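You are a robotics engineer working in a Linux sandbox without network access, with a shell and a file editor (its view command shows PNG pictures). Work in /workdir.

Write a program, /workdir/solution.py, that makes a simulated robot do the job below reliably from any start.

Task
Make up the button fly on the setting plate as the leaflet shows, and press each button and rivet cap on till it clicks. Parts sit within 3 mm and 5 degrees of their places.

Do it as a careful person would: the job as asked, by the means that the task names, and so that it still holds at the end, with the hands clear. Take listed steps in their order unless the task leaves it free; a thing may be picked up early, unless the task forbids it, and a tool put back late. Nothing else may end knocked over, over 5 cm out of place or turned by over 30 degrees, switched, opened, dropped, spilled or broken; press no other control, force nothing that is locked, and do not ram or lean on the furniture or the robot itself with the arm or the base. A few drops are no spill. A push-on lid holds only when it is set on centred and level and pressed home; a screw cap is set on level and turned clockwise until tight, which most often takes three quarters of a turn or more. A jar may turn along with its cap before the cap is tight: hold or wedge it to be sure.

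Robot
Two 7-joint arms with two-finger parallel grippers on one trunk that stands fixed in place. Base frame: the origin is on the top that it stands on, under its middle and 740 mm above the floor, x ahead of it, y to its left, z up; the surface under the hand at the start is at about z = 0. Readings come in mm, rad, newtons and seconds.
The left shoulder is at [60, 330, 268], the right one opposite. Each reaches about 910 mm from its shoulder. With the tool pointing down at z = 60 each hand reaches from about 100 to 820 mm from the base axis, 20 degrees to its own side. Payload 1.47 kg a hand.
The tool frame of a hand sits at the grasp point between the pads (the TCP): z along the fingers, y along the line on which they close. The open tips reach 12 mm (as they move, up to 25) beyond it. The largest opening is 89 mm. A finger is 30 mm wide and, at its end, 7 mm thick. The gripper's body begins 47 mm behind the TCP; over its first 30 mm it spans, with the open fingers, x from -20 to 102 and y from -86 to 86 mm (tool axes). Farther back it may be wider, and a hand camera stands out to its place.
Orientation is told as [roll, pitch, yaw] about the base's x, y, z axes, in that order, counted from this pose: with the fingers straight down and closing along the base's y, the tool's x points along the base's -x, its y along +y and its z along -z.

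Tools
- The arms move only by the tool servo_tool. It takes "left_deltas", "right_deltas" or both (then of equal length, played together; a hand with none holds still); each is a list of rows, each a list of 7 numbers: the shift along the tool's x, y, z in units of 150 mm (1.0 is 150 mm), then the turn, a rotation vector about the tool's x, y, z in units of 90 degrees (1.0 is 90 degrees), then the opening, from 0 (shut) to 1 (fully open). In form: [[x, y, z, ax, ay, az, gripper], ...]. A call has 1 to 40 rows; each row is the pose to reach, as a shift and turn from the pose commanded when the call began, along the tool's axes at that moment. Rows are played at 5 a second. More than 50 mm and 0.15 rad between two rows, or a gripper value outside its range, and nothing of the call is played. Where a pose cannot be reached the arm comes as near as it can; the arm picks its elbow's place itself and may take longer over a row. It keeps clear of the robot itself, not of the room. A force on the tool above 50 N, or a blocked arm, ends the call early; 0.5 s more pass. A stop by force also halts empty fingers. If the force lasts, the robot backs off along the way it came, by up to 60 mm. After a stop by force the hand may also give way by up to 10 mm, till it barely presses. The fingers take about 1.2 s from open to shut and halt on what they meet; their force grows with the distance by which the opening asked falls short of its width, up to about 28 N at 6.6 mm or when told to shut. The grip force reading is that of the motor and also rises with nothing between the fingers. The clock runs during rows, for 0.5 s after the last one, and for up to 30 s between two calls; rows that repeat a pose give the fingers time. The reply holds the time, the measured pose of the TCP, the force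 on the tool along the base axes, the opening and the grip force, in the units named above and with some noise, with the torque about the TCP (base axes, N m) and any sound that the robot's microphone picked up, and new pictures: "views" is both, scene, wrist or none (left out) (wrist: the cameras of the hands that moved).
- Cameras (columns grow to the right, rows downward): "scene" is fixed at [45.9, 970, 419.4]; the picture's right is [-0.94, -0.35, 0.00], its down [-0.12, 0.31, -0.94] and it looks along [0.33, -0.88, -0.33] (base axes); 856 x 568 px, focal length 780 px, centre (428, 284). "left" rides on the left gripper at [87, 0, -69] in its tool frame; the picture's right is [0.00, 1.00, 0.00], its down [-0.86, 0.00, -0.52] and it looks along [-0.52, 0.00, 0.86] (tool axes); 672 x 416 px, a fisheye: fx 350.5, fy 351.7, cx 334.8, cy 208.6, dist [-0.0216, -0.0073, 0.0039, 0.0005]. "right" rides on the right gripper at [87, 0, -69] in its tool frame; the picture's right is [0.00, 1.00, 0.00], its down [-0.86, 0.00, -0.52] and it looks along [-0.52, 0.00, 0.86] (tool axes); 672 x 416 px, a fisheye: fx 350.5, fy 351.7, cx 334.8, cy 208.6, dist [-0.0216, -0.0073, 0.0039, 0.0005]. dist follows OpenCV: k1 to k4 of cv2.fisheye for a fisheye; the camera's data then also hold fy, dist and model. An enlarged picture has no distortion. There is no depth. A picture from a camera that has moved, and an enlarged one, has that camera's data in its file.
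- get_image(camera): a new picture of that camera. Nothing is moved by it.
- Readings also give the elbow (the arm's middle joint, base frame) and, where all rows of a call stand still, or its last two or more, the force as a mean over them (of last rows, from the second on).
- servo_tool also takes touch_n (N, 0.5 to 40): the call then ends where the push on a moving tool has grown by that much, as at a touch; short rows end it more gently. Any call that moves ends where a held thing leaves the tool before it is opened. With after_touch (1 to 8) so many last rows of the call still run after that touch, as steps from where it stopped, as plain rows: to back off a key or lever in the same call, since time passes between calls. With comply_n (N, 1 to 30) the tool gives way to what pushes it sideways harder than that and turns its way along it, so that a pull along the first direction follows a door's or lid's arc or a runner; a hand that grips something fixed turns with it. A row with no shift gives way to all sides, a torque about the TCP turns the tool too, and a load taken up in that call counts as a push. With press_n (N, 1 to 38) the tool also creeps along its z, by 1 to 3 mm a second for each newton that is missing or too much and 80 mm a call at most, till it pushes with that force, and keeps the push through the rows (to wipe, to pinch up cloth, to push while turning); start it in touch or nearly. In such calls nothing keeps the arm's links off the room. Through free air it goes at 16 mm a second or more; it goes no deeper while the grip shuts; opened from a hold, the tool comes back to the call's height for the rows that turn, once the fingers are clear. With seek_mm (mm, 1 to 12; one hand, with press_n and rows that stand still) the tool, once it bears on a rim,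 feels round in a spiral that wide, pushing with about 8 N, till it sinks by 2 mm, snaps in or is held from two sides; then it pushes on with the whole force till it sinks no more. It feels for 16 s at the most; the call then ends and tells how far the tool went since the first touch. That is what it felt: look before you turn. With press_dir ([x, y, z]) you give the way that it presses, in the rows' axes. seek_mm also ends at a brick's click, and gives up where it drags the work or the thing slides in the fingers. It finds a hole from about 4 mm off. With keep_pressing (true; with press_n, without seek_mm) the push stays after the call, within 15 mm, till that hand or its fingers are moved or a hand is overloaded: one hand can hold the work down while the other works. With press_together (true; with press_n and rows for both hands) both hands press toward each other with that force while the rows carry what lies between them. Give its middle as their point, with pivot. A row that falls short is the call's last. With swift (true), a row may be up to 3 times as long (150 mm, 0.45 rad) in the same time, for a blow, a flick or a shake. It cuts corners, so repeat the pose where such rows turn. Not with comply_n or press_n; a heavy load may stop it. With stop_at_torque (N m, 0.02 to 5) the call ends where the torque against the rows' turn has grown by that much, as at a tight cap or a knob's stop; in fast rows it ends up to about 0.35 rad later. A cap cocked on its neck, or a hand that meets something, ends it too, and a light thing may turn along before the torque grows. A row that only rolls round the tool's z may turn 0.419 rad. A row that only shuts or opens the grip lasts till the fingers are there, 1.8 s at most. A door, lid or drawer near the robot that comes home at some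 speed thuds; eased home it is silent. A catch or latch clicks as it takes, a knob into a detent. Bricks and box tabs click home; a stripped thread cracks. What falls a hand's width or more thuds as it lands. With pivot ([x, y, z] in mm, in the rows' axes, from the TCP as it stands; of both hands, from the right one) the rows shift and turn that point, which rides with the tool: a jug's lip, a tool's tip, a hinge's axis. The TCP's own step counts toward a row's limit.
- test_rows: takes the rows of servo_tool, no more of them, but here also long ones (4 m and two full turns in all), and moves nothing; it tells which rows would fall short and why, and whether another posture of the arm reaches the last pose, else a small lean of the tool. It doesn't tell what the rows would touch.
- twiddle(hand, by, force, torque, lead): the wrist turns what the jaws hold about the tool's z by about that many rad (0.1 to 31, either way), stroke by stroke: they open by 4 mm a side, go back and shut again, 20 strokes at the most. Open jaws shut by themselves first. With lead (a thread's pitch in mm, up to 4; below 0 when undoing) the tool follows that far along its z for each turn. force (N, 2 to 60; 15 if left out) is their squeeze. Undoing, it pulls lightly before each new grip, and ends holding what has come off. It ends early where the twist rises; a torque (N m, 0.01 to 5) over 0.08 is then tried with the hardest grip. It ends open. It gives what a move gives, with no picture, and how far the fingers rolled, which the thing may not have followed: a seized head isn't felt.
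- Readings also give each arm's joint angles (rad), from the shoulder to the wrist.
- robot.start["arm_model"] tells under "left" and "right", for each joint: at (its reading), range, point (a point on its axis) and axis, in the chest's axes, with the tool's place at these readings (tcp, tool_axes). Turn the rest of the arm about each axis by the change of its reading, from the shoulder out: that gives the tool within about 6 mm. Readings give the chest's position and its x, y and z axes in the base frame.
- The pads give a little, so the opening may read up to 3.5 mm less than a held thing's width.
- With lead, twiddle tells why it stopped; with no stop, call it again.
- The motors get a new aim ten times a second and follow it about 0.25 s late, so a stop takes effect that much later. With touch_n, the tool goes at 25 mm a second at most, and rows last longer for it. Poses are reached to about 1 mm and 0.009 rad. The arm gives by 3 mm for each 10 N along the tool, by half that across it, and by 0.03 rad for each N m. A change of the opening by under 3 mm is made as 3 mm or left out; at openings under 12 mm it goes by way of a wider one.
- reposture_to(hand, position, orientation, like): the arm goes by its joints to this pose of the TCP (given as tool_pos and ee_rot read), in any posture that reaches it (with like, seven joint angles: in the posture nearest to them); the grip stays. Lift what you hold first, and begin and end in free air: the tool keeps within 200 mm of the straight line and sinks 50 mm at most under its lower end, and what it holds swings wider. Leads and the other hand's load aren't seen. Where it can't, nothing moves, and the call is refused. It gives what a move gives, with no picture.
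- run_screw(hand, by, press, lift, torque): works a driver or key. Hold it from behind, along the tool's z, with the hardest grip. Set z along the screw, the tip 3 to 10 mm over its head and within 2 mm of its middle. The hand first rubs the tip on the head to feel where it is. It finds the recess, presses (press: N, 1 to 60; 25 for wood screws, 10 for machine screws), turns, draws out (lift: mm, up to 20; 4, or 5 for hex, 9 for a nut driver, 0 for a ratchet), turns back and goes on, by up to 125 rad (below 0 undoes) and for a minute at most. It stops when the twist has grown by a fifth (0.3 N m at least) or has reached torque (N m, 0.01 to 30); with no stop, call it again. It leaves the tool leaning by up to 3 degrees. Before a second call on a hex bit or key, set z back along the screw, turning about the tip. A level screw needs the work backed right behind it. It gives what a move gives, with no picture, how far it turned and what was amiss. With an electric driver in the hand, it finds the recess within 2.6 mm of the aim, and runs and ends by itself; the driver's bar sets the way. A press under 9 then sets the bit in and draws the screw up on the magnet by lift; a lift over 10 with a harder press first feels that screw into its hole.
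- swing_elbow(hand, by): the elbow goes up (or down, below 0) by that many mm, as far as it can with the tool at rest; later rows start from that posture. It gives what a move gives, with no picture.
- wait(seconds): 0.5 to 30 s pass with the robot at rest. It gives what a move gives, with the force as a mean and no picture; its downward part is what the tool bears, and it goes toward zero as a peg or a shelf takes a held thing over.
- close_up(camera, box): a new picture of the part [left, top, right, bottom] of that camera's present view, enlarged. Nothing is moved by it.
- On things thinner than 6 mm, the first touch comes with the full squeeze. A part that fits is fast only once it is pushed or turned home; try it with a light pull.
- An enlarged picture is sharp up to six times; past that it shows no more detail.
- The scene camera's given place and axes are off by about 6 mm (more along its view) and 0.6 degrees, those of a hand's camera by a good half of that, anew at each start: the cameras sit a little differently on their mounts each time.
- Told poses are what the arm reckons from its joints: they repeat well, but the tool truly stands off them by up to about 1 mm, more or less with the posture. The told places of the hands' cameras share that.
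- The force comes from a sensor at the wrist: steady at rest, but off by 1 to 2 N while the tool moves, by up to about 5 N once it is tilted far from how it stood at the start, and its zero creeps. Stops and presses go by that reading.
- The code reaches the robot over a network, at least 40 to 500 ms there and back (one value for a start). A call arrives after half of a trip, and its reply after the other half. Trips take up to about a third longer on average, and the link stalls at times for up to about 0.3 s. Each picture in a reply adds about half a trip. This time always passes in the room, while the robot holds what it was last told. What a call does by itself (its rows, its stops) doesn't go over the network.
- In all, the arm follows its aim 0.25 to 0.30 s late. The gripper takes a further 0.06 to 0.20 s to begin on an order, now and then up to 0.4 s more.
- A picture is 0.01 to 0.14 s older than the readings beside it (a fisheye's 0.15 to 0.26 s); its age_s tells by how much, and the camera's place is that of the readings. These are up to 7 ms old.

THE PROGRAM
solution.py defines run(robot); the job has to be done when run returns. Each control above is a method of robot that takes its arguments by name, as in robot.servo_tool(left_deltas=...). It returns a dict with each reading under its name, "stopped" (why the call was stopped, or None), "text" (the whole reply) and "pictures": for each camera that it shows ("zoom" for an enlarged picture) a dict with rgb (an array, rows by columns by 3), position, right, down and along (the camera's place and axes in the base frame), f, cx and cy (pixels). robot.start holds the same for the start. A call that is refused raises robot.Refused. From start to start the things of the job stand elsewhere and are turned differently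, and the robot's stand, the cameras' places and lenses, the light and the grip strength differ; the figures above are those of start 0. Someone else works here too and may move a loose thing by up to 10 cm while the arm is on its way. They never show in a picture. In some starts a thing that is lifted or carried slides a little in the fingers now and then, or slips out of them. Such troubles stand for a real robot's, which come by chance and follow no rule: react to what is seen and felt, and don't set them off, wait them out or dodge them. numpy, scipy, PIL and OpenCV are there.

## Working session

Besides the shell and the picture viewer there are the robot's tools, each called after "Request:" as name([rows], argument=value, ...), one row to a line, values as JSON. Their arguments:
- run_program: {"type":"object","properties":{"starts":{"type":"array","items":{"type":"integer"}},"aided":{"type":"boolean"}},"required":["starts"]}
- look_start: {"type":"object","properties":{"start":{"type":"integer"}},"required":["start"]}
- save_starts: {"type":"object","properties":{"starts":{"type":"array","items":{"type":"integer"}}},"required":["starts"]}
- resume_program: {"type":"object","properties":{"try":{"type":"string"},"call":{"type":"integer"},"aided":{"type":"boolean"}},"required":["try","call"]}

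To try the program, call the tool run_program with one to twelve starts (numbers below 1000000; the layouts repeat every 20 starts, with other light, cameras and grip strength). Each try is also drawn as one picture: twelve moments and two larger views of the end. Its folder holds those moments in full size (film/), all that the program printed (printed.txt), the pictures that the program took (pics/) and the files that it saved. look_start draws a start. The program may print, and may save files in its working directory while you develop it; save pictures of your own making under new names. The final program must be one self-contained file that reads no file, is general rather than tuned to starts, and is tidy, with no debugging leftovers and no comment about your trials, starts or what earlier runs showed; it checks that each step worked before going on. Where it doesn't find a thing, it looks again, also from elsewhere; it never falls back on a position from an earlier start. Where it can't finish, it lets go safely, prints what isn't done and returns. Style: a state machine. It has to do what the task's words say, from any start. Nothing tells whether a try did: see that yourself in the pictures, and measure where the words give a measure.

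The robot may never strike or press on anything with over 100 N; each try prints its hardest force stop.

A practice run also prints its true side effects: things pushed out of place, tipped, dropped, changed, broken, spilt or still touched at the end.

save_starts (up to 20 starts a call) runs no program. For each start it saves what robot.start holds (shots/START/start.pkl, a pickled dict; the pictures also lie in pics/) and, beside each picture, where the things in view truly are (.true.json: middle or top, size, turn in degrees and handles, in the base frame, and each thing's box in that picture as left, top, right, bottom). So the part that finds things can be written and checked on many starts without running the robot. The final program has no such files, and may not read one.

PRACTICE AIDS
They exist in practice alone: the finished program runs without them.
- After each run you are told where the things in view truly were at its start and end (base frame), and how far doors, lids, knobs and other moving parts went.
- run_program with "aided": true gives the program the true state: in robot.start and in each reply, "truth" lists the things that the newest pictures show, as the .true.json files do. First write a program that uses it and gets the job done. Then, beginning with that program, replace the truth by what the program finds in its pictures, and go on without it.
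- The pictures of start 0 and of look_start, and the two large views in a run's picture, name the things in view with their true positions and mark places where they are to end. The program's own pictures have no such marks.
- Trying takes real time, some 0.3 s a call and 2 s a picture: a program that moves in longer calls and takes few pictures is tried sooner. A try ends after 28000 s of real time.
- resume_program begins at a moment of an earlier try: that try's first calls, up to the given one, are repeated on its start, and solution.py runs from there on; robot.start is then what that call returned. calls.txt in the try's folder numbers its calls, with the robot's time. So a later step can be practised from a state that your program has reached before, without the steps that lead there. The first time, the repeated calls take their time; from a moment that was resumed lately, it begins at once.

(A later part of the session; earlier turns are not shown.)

View /workdir/dev/m1.png

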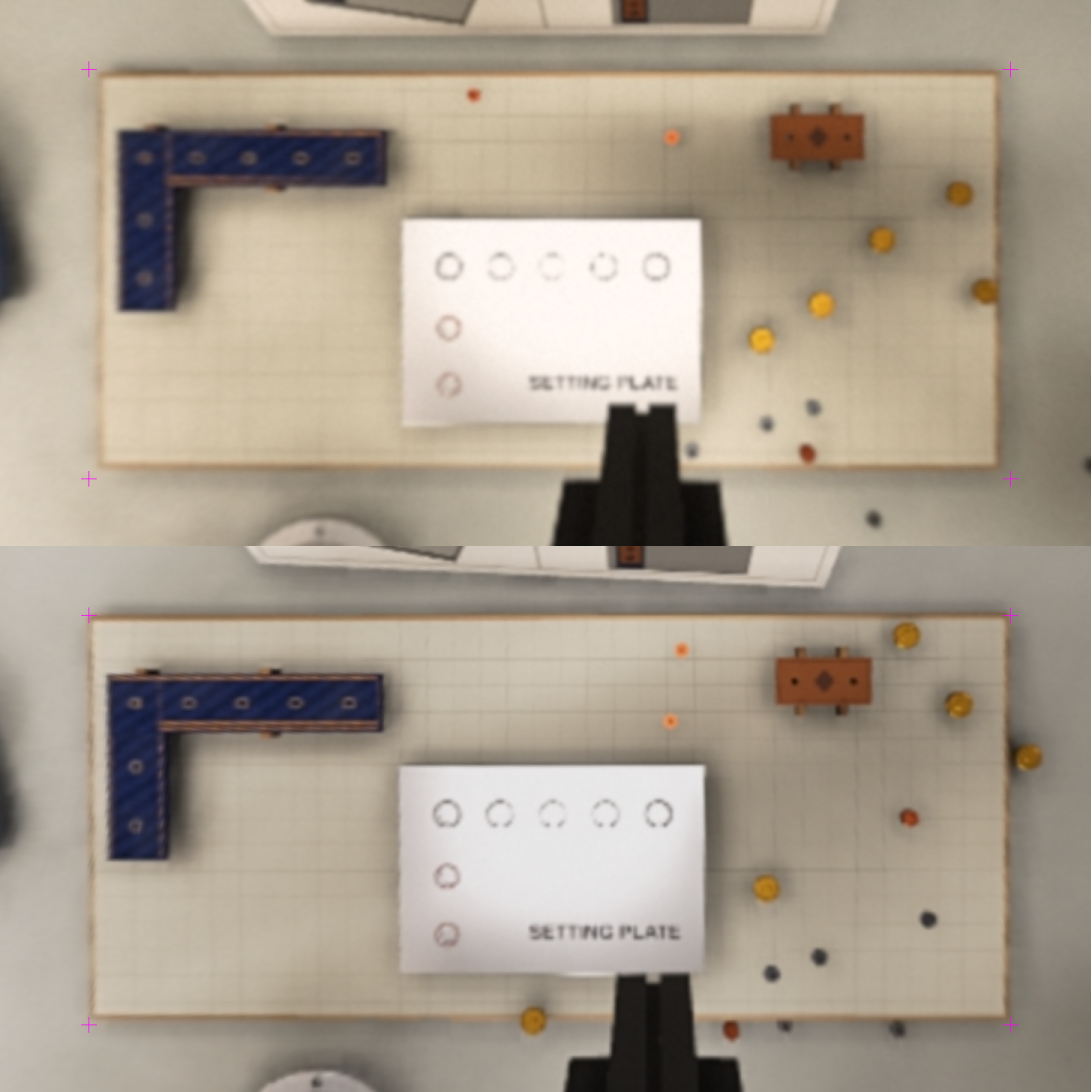

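```bash
cd /workdir; ls dev dev/src; wc -l dev/src/*; cat dev/t_120.py; cat dev/src/60_find.py
```

```text
dev:
ba.py
base.py
build.sh
cal11.pkl
cal4.pkl
e1.py
e13.py
e15.py
e16.py
e17.py
e18.py
e19.py
e2.py
e20.py
e21.py
e22.py
e3.py
e4.py
e5.py
e6.py
e7.py
ed.py
env.py
kin.py
m1.png
m2.png
m3.png
mont.py
o1.txt
o2.txt
obs.pkl
p0.txt
p1.txt
p2.txt
pic.py
prof.py
replay.py
sph.py
src
src_007
src_008
src_010b
src_012
src_014
src_015
src_016
src_017
src_019
src_021
src_025
t_106.py
t_120.py
t_42.py
t_base.py
t_cal.py
t_cal2.py
t_cal3.py
t_den.py
t_ds.py
t_er.py
t_er2.py
t_fg.py
t_fing.py
t_flat.py
t_flat15.py
t_fp.py
t_fs.py
t_fs2.py
t_furn.py
t_gap.py
t_give.py
t_gut.py
t_gut2.py
t_gut3.py
t_h.py
t_h2.py
t_h3.py
t_hall.py
t_hand.py
t_ids.py
t_leaf.py
t_lf.py
t_low.py
t_low2.py
t_mat.py
t_ng.py
t_ng2.py
t_park.py
t_plan.py
t_press.py
t_prof.py
t_rect.py
t_ref.py
t_ref2.py
t_ref3.py
t_reid.py
t_ring.py
t_route.py
t_sd.py
t_seat.py
t_seat2.py
t_small.py
t_spots.py
t_stuck.py
t_v.py
t_vp.py
t_wall.py
t_x.py
t_zb.py
t_zb2.py
truth.py

dev/src:
00_head.py
10_shapes.py
20_vision.py
30_bench.py
40_arm.py
50_plan.py
60_find.py
70_job.py
90_debug.py
91_survey.py
92_right.py
93_cal.py
94_drop.py
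95_gutter.py
   119 dev/src/00_head.py
   139 dev/src/10_shapes.py
   278 dev/src/20_vision.py
   134 dev/src/30_bench.py
   240 dev/src/40_arm.py
   413 dev/src/50_plan.py
   376 dev/src/60_find.py
   460 dev/src/70_job.py
    82 dev/src/90_debug.py
     5 dev/src/91_survey.py
    18 dev/src/92_right.py
     3 dev/src/93_cal.py
    24 dev/src/94_drop.py
    35 dev/src/95_gutter.py
  2326 total
exec(open('/workdir/dev/env.py').read())
for f in sorted(glob.glob('/workdir/runs/025_start120/pics/*right.png'))[1:8]:
    d=json.load(open(f[:-4]+'.json')); d['rgb']=cv2.imread(f)[:,:,::-1].copy()
    view=View(d,told_camera(d),No())
    below = view.eye + view.camera[:3, 2] * (PLATE_TOP - view.eye[2]) / view.camera[2, 2] / 2
    below[2] = PLATE_TOP
    g=guess_holed(PLATE, below, 300, view); plate = fit(PLATE, g, [view], LEVEL, 2)
    pose = plate.pose @ shift(PLATE.middle - PLATE.thickness * UP)
    for axis in np.eye(3)[[0, 1, 0]]:
        pose = clearest(MAT, pose @ shift(np.outer(spread(90, 1), axis)), view)
    mat = fit(MAT, pose, [view], LEVEL, 1.5)
    print(f[-13:],view.eye.round(),plate.pose[:3,3].round(),'%.0f plate %.2f free %.2f'%(yaw_of(plate.pose)/DEGREE,plate.share,fit(PLATE,g,[view],FREE,2).share),mat.pose[:3,3].round(),'mat %.2f free %.2f'%(mat.share,fit(MAT,pose,[view],FREE,1.5).share))
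    if '008' in f:
        from pic import ortho
        ims=[]
        for ff in (f, sorted(glob.glob('/workdir/runs/025_start117/pics/*right.png'))[1]):
            im=cv2.cvtColor(ortho(load(ff),110,510,-240,560,9,0.55),cv2.COLOR_RGB2BGR)
            for x,y,_ in MAT.corners+(309,157,0): cv2.drawMarker(im,(int((560-y)/.55),int((510-x)/.55)),(255,0,255),0,20,1)
            ims.append(im)
        cv2.imwrite('m1.png',cv2.resize(np.vstack(ims),None,fx=.75,fy=.75,interpolation=cv2.INTER_AREA))
# --------------------------------------------------------------------------------------------
# Finding things
# --------------------------------------------------------------------------------------------

LEVEL = (30, 30, 0.02, 1e-4, 1e-4, 0.2)  # slack of a thing known to lie level at its height
SLIDING = (3, 3, 0.02, 1e-4, 1e-4, 1e-4)
FREE = (5, 5, 5, 0.3, 0.3, 0.3)
# How clearly a part must show: where it is expected, near there, and at first sight.
FAINT, FAIR, PLAIN = 0.42, 0.62, 0.68
SHRINKAGE = 0.008  # a dark part looks this much smaller, and so farther off, than it is


class Finder:
    """Looks for the things on the table and keeps the bench up to date."""

    def __init__(self, bench, planner):
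        self.bench, self.planner = bench, planner
        self.searches = 0

    def look(self, arm, points=None, margin=0.0, without=None):
        return arm.view(arm.shot(points, margin), self.bench.supports(without).blocks)

    def _known(self):
        """The small parts that are known and that lie open to view."""
        return ([part for part in self.bench.loose if part.shape in SMALL]
                + [part for part in self.bench.fitted if part.shape in (BUTTON, CAP)])

    def look_past(self, arm, points=None, margin=0.0, without=None):
        """A view with all other known small parts painted over, lest they draw a fit to them."""
        view = self.look(arm, points, margin, without)
        for part in self._known():
            if part is not without and view.sees(part.middle):
                pose = fit(part.shape, part.pose, [view], SLIDING, 1.5).pose
                view.erase(apply(pose, part.shape.cloud), 4.5 * view.grain(part.middle))
                view.screens.blocks += Part(part.shape, pose).blocks()
        return view

    def find_plate(self, arm, shot):
        """Find the plate and the mat under it in a picture from high up."""
        view = arm.view(shot, self.bench.fixed)
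        below = view.eye + view.camera[:3, 2] * (PLATE_TOP - view.eye[2]) / view.camera[2, 2] / 2
        below[2] = PLATE_TOP
        plate = fit(PLATE, guess_holed(PLATE, below, 300, view), [view], LEVEL, 2)
        pose = plate.pose @ shift(PLATE.middle - PLATE.thickness * UP)
        for axis in np.eye(3)[[0, 1, 0]]:
            pose = clearest(MAT, pose @ shift(np.outer(spread(90, 1), axis)), view)
        mat = fit(MAT, pose, [view], LEVEL, 1.5)
        if min(plate.share, mat.share) < 0.35:
            return False
        self.bench.plate = self.bench.plate or Part(PLATE, plate.pose)
        self.bench.mat = Part(MAT, mat.pose)
        return True

    def follow_plate(self, arm):
        """Tells whether the bare plate shows elsewhere, and if so moves it there with its pins."""
        plate, view = self.bench.plate, arm.view(arm.shot(), [])
        pose = fit(PLATE, guess_holed(PLATE, plate.middle, 200, view), [view], LEVEL, 2).pose
        rings = apply(pose, PLATE.holes)
        moved = (2 < length(rings - apply(plate.pose, PLATE.holes)).max() < 130
                 and view.sees(rings).all() and fit(PLATE, pose, [view], FREE, 1.5).share > FAIR)
        if moved:
            motion = pose @ inverse(plate.pose)
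            for part in [plate] + self.bench.fitted:
                part.pose = motion @ part.pose
        return moved

    def find_leaflet(self):
        """Find the leaflet's stand, which leans back behind the mat."""
        edge = self.bench.mat.pose @ shift((MAT.high[0], 0, 2 - MAT.thickness))
        slope = turn("y", -LEAFLET_SLOPE)
        sideways = shift(grid([0], spread(120, 1))[0])
        forward = shift(grid(spread(10, 1), 0)) @ turn("z", spread(5, 0.5) * DEGREE)
        for slant in (28, 36, 20):
            view = self.look(self.planner.look_at(apply(edge, (30, 0, 0)), 500, slant * DEGREE,
                                                  lambda eyes, _: eyes[:, 0] / 2))
            matches = []
            for pose in edge @ shift(grid((25, 45, 65, 85), 0)[:, 0]):
                for moves in (sideways, forward.reshape(-1, 4, 4)) * 2:
                    pose = clearest(LEAFLET, pose @ moves @ slope, view) @ inverse(slope)
                matches.append(fit(LEAFLET, pose @ slope, [view], LEVEL, 1.5))
            if stoutest(matches).share > FAINT:
                self.bench.leaflet = Part(LEAFLET, stoutest(matches).pose)
                return
        raise Setback("the leaflet is not to be seen")

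    def _sight_fingertips(self, arm):
        """The camera's ray to the end of the shut fingers; it is zero if they don't show well."""
        view = View(arm.shot(apply(arm.pose @ TIP_FACE, FINGERTIPS.middle), 26)[0], arm.told_mount,
                    Solids([]))
        poses = TIP_FACE @ shift(grid(spread(18, 0.5), spread(14, 0.5)).reshape(-1, 3))
        match = fit(FINGERTIPS, clearest(FINGERTIPS, poses, view), [view],
                    (9, 9, 9, 0.01, 0.01, 0.01), 1.5)
        return unit(apply(inverse(view.camera), match.pose[:3, 3])) * (match.share > FAIR)

    def calibrate(self, arm, sets_frame):
        """Find how the camera sits on the hand: from the fingertips, which hover over the plate,
        and from views of the plate's rings all round."""
        plate, sightings, tip_ray = self.bench.plate, [], self._sight_fingertips(arm)
        rings = apply(plate.pose, PLATE.holes)
        middle = (rings.min(axis=0) + rings.max(axis=0)) / 2
        rolls = np.linspace(2.3, -2.3, 5) * np.sign(arm.joints[6])
        for roll, distance, aside in zip(rolls, (220, 330, 220, 330, 220), (0, -110, 0, 90, 0)):
            self.planner.look_at(middle + aside * plate.pose[:3, 1], distance, 15 * DEGREE,
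                                 lambda _, joints: 3 * abs(joints[:, 6] - roll), [arm])
            shot = arm.shot(rings, 22)
            view = arm.view(shot, [])
            match = fit(PLATE, guess_holed(PLATE, middle, 120, view), [view], FREE, 1.5)
            if match.share > 0.6 and length(apply(match.pose, PLATE.holes) - rings).max() < 30:
                seen = view.sees(apply(match.pose, PLATE.holes))
                rays = apply(inverse(view.camera) @ match.pose, PLATE.holes[seen])
                sightings.append((shift(arm.bias) @ shot[1], PLATE.holes[seen], unit(rays)))
        if len(sightings) < 4:
            raise Setback(f"the {arm.side} camera does not make out the plate's rings")

        def poses(errors):
            return (nudged(arm.told_mount, errors[:3], errors[3:6] / 200, arm.told_mount[:3, 3]),
                    nudged(plate.pose, np.append(errors[6:8], 0), UP * errors[8] / 200, middle))

        def misses(errors):
            mount, pose = poses(errors)
            return np.concatenate(
                [np.cross(apply(inverse(tool @ mount) @ pose, holes), rays).ravel()
                 for tool, holes, rays in sightings]
                + [3 * np.cross(apply(inverse(mount), TIP_FACE[:3, 3]), tip_ray), errors[:6] / 30])

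        solution = least_squares(misses, np.zeros(9), loss="soft_l1", f_scale=0.3)
        arm.mount, pose = poses(solution.x)
        if sets_frame:
            plate.pose = pose
        else:
            arm.correct(-np.append(solution.x[6:8], 0))

    def _merit(self, match):
        """A small part's evidence, with a premium for standing upright on something."""
        supports = self.bench.supports()
        sunk = max(0, -supports.distance(apply(match.pose, match.shape.cloud)).min() - 1.5)
        level = self.bench.level_at(match.pose[:3, 3] + 1.5 * circle(4))
        standing = tilt_of(match.pose) < 6 * DEGREE and abs(match.pose[2, 3] - level).min() < 2
        return match.evidence + 5 * standing - 3 * sunk

    def identify(self, point, views, metal, axis=UP):
        """The small part that best explains what shows at this point of the last view, where one
        with this axis is expected. The match's share is how clearly it shows."""
        self._trim_mat(point, views[-1])
        levels = np.unique(self.bench.level_at(point + grid(spread(24, 8), spread(24, 8))))
        places = [(views[-1].at_height(point, level + 5), level) for level in levels]
        places = [(place, level) for place, level in places
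                  if level in self.bench.level_at(place + 6 * circle(8))] or places
        best = max((fit(shape, pose, views, (3, 3, 0.5, 0.2, 0.2, 0.2), 0.6, slips=slips)
                    for shape in SMALL if shape.metal == metal for place, level in places
                    for axes in ([UP, axis], directions(250))
                    for pose, slips in guess_turned(shape, axes, place, views, level)),
                   key=self._merit)
        best = self._rested(best, views[-1])
        best.share = clarity(best.shape, best.pose, views[-1])
        rings = apply(self.bench.plate.pose, PLATE.holes)
        if best.shape in PINS and length(rings - best.pose[:3, 3]).min() < 10:
            best.share = clarity(SHAFTS[best.shape], best.pose, views[-1])  # a recess mimics a head
        return best

    def _rested(self, match, view):
        """Slide a part along the line of sight till it rests on the surface under it."""
        shape, pose, tilt = match.shape, match.pose, tilt_of(match.pose)
        cloud, middle = apply(pose, shape.cloud), apply(pose, shape.middle)
        foot = cloud[cloud[:, 2].argmin()]
        if min(tilt, np.pi - tilt) < 5 * DEGREE:
            foot = middle
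            pose = shift(middle) @ along(UP * np.sign(1 - tilt)) @ shift(-shape.middle)
        rises = self.bench.level_at(foot + 2 * circle(4)) - lowest(pose, shape.cloud)
        rise, sight = rises[abs(rises).argmin()], view.eye - middle
        if abs(rise) > 3:
            return match
        return fit(shape, shift(sight * rise / sight[2]) @ pose, [view], SLIDING, 0.4)

    def identify_flat(self, part, view):
        """The pose of the denim or the patch that best explains what shows round its place: level
        on what is under it, unless another fits clearly better. At first sight, from too far off
        to tell its height, it is taken to lie on its rests."""
        shape, known = part.shape, part.shape in self.bench.homes
        places = [view.at_height(part.middle, height) for height in (12, 25, 35)]
        guesses = [guess_holed(shape, place, shape.radius + 15, view) for place in places]
        if shape is PATCH:  # the denim's eyelets may pass for its holes
            guesses += list(shift(places[1]) @ turn("z", full_turn(18) / 2))
        free = fit_among(shape, guesses, view, FREE, 3)
        pose = shift(free.middle) @ turn("z", yaw_of(free.pose)) @ shift(-shape.middle)
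        even = fit(shape, pose, [view], FREE[:3] + LEVEL[3:], 1.5)
        inside = apply(pose, shape.points + 3 * np.cross(UP, shape.tangents))
        level = self.bench.level_at(inside, part).max() if known else REST_TOPS[shape]
        resting = view.at_height(even.middle, level + shape.thickness) - even.middle
        aslant = tilt_of(free.pose) > 3 * DEGREE and free.evidence > 1.4 * even.evidence
        if known and (aslant or resting[2] < -2):
            pose = shift(SHRINKAGE * (view.eye - free.middle)) @ free.pose
        else:
            pose = fit(shape, shift(resting) @ even.pose, [view], LEVEL, 3).pose
        return Match(shape, pose, free.share, free.evidence)

    def refit(self, part, view, least=FAINT):
        """Bring the part's pose up to date with a new view. Tells whether it shows there."""
        sights = [unit(old.eye - part.middle) @ unit(view.eye - part.middle) for old in part.views]
        views = [part.views[np.argmin(sights)], view] if part.views else [view]
        if part.shape in SMALL:
            match = self.identify(part.middle, views, part.shape.metal, part.pose[:3, 2])
            if length(match.middle - part.middle) > 4:  # if it was moved, the older view is void
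                least, fresh = FAIR, self.identify(match.middle, [view], part.shape.metal)
                if fresh.evidence > match.evidence + 5:
                    match, views, least = fresh, [view], PLAIN
        else:
            match = self.identify_flat(part, view)
        if match.share > least:
            part.shape, part.pose, part.views = match.shape, match.pose, views
        return match.share > least

    def _trim_mat(self, point, view):
        """Where the mat's edge is close by, take its place from the same view as the part's."""
        mat = self.bench.mat
        beyond = (abs(apply(inverse(mat.pose), point)) - MAT.high)[:2]
        for k in np.flatnonzero((abs(beyond) < 28) & (beyond.max() < 28)):
            poses = mat.pose @ shift(np.outer(spread(6, 1.5), np.eye(3)[k]))
            match = fit_among(MAT, poses, view, 1e-4 + np.eye(6)[k], 0.7, mat.pose[:3, :3])
            mat.pose = match.pose if match.share > 0.38 else mat.pose

    def look_anew(self, part, views):
        """A view of a part from a side other than in these views."""
        point, radius = part.middle, part.shape.radius

        def penalty(eyes, _):
            angles = (length(unit(eyes - point) - unit(view.eye - point)) for view in views)
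            return sum(12 * np.maximum(0, 0.55 - angle) for angle in angles)

        arm = self.planner.look_at(point, 180 + radius, 27 * DEGREE, penalty)
        return self.look_past(arm, point, radius + 14, without=part)

    def study(self, part, least=FAINT):
        """Look at a part from another side. Tells whether it shows there."""
        return self.refit(part, self.look_anew(part, part.views[-1:]), least)

    def recess_in(self, view, seat):
        """A pin's seat as this view shows it by the plate's rings, or None if they don't show."""
        offsets = np.vstack([np.zeros(3), 1.2 * circle(6), 2.3 * circle(12)])
        match = fit_among(PLATE, shift(offsets) @ self.bench.plate.pose, view, SLIDING, 0.5)
        return match.pose @ seat.place if match.share > 0.5 else None

    @staticmethod
    def held_in(view, arm, shape, in_hand):
        """How a part sits between the pads, along which it may have slid; a flat one may sag."""
        sag, capture = (0.01, 0.5) if shape in SMALL else (0.2, 1.5)
        match = fit_among(shape, arm.pose @ shift(grid(spread(5, 1), 0)[:, 0]) @ in_hand, view,
                          (1, 0.3, 0.05, 0.01, sag, 0.02), capture, arm.pose[:3, :3])
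        return inverse(arm.pose) @ match.pose if match.share > FAINT else in_hand

    def is_seated(self, view, seat):
        """Whether a part shows in its seat, or None if the seat is covered up."""
        return (self._pin_is_seated if seat.shape in PINS else self._flat_is_seated)(view, seat)

    def _flat_is_seated(self, view, seat):
        """Its holes must be down over the pins. Bare denim may mimic the patch's outline."""
        shape, pose = seat.shape, self.bench.plate.pose @ seat.place
        guesses = pose, fit(shape, pose, [view], SLIDING, 1.5).pose, raised(pose, 5)
        match = stoutest(fit_among(shape, guesses, view, (3, 3, 5, 0.1, 0.1, 0.03), capture)
                         for capture in (1, 3))
        misses = apply(match.pose, shape.holes) - apply(pose, shape.holes)
        leather = is_leather(view.sample(apply(pose, 0.7 * PATCH.points)[None], 1.5)).mean()
        return bool(match.share > 0.45 and (shape is DENIM or leather > 0.85)
                    and length(misses[:, :2]).max() < 3.5 and misses[:, 2].max() < 4.5)

    def _pin_is_seated(self, view, seat):
        """It must not stand cocked on the recess's rim."""
        shape = seat.shape
        pose, cock = self.recess_in(view, seat), np.arcsin(RECESS / 2 / shape.radius)
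        if pose is None or not view.sees(apply(pose, shape.middle)):
            return None
        cocked = pose @ turn("z", full_turn(8)) @ shift((1.3, 0, RECESS / 2)) @ turn("y", -cock)
        seated, *rivals = (fit(SHAFTS[shape], guess, [view], (0.2, 0.2, *SLIDING[2:]), 0.4)
                           for guess in (pose, *cocked))
        return bool(seated.share > max(0.4, *(rival.share - 0.03 for rival in rivals))
                    and length((seated.pose - pose)[:3, 3]) < 0.8)

    def inspect(self, arm, seats, part=None):
        """Whether each seat is filled, as this arm sees it or else at a second look."""
        places = [Part(seat.shape, self.bench.plate.pose @ seat.place) for seat in seats]
        views = [self.look(arm, apply(place.pose, place.shape.cloud), 10, part) for place in places]
        return [self.is_seated(view, seat)
                or self.is_seated(self.look_anew(part or seat.part or place, [view]), seat)
                for seat, place, view in zip(seats, places, views)]

    def _scan(self, arm, near, wanted):
        """Add the new parts in a picture to the bench: those wanted, and those near a point, where
        they may be in the fingers' way. Gives the view and the doubtful parts."""
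        bench, wide = self.bench, self.look_past(arm)
        ticks = spread(wide.eye[2] + 30, 1)
        points = apply(shift(wide.eye * (1, 1, 0)) @ turn("z", yaw_of(bench.mat.pose)),
                       grid(ticks, ticks, 10))
        for shape in FLATS:
            for point in (bench.hit(wide, point) for point in find_swatches(wide, points, shape)):
                if shape in wanted() and wide.sees(point + 8 * UP, margin=12):
                    part = Part(shape, shift(point - shape.middle))
                    view = self.look(arm, point, shape.radius + 20)
                    shows = self.refit(part, view, FAINT if shape is DENIM else FAIR)
                    if shows and view.sees(apply(part.pose, shape.holes)).mean() > 0.7:
                        bench.add(part)
        close_ups, doubtful, rings = [], [], apply(bench.plate.pose, PLATE.holes)
        for point in self._new_spots(wide, points):
            beside = length((point - near)[:2]) < 45 < length(rings - point).min()
            if not beside and (len(doubtful) > 5 or not set(SMALL) & set(wanted())):
                continue
            shown = [view for view in close_ups if view.frames(point, 16 / view.grain(point))]
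            view = shown[0] if shown else self.look_past(arm, point, 30)
            close_ups.append(view)
            match = self.identify(point, [view], metal_at(view, point))
            part = Part(match.shape, match.pose, [view])
            if match.share < PLAIN:
                doubtful.append((match.share, part))
            elif (beside or part.shape in wanted()) and self._is_new(part):
                bench.add(part)
        return wide, doubtful

    def _new_spots(self, view, points):
        """The spots in a view that no known part explains, likeliest first. Those on patterned
        things come last, and count only once a part can have been dropped there."""
        bench, spots, known = self.bench, [], [part.middle for part in self._known()]
        flats = [part for part in bench.loose + bench.fitted if part.shape in FLATS]
        patterned = Solids(bench.rests + [block for part in flats + [
            bench.leaflet, Part(DENIM, bench.plate.pose)] for block in part.blocks()])
        for strength, point in find_spots(view, points):
            if not view.frames(point, 12) or length((point - view.eye)[:2]) > view.eye[2]:
                continue
            point = bench.hit(view, point)
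            if patterned.distance(point) < 6.5:
                strength *= 0.3 * (self.searches > 1)
            if (strength and view.sees(point) and point[0] > 0
                    and Solids(bench.bounds + bench.stand).distance(point) > 6.5
                    and all(length(np.cross(point - k, unit(view.eye - k))) > 9 for k in known)):
                spots.append((strength, point))
        return [point for _, point in sorted(spots, key=lambda spot: -spot[0])]

    def _is_new(self, part):
        """Whether a small part is none of those that are known."""
        rivals = self.bench.loose + [old for old in self.bench.fitted if old.shape is part.shape]
        return all(length(part.middle - old.middle) > 8 for old in rivals if old.shape in SMALL)

    def search(self, near, wanted):
        """Look over the table, beginning near a point, till no shape is `wanted()` any more."""
        left_end = apply(self.bench.mat.pose, MAT.corners)[:, 1].max()
        cells = grid(np.arange(50, 600, 20), np.arange(-410, left_end, 20), 12).reshape(-1, 3)
        cells = cells[~self.bench.supports().hide(cells + FAR * UP, cells + 20 * UP)]
        cells[:, 2] = self.bench.level_at(cells) + 5
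        untried, target, doubtful = np.ones(len(cells), bool), np.append(near[:2], 25), []
        slant = (6, 20, 12)[self.searches % 3] * DEGREE
        self.searches += 1
        for count in range(1, 15):
            if not wanted() or not untried.any():
                return
            with contextlib.suppress(NoWay):
                wide, more = self._scan(self.planner.look_at(target, 300, slant), near, wanted)
                too_far = length((cells - wide.eye)[:, :2]) > 0.8 * wide.eye[2]
                unseen = too_far | ~wide.sees(cells, 20)
                cells, untried, doubtful = cells[unseen], untried[unseen], doubtful + more
            untried &= length(cells - target) > 70
            if count % 4 == 0 or not untried.any():
                self._settle(doubtful, wanted)
            if untried.any():
                gains = (length(cells[:, None] - cells) < 130).sum(axis=1) * untried
                target = cells[(gains / (150 + length(cells - near)) ** 2).argmax()]

    def _settle(self, doubtful, wanted):
        """Take a closer look at the likeliest of the doubtful parts, and drop them all."""
        doubtful.sort(key=lambda doubt: -doubt[0])
        likeliest = (part for share, part in doubtful if share > FAINT and self._is_new(part)
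                     and part.shape.metal in [shape.metal for shape in SMALL if shape in wanted()])
        for part in itertools.islice(likeliest, 4):
            with contextlib.suppress(NoWay):
                if self.study(part, FAIR) and part.shape in wanted() and self._is_new(part):
                    self.bench.add(part)
        doubtful.clear()
```

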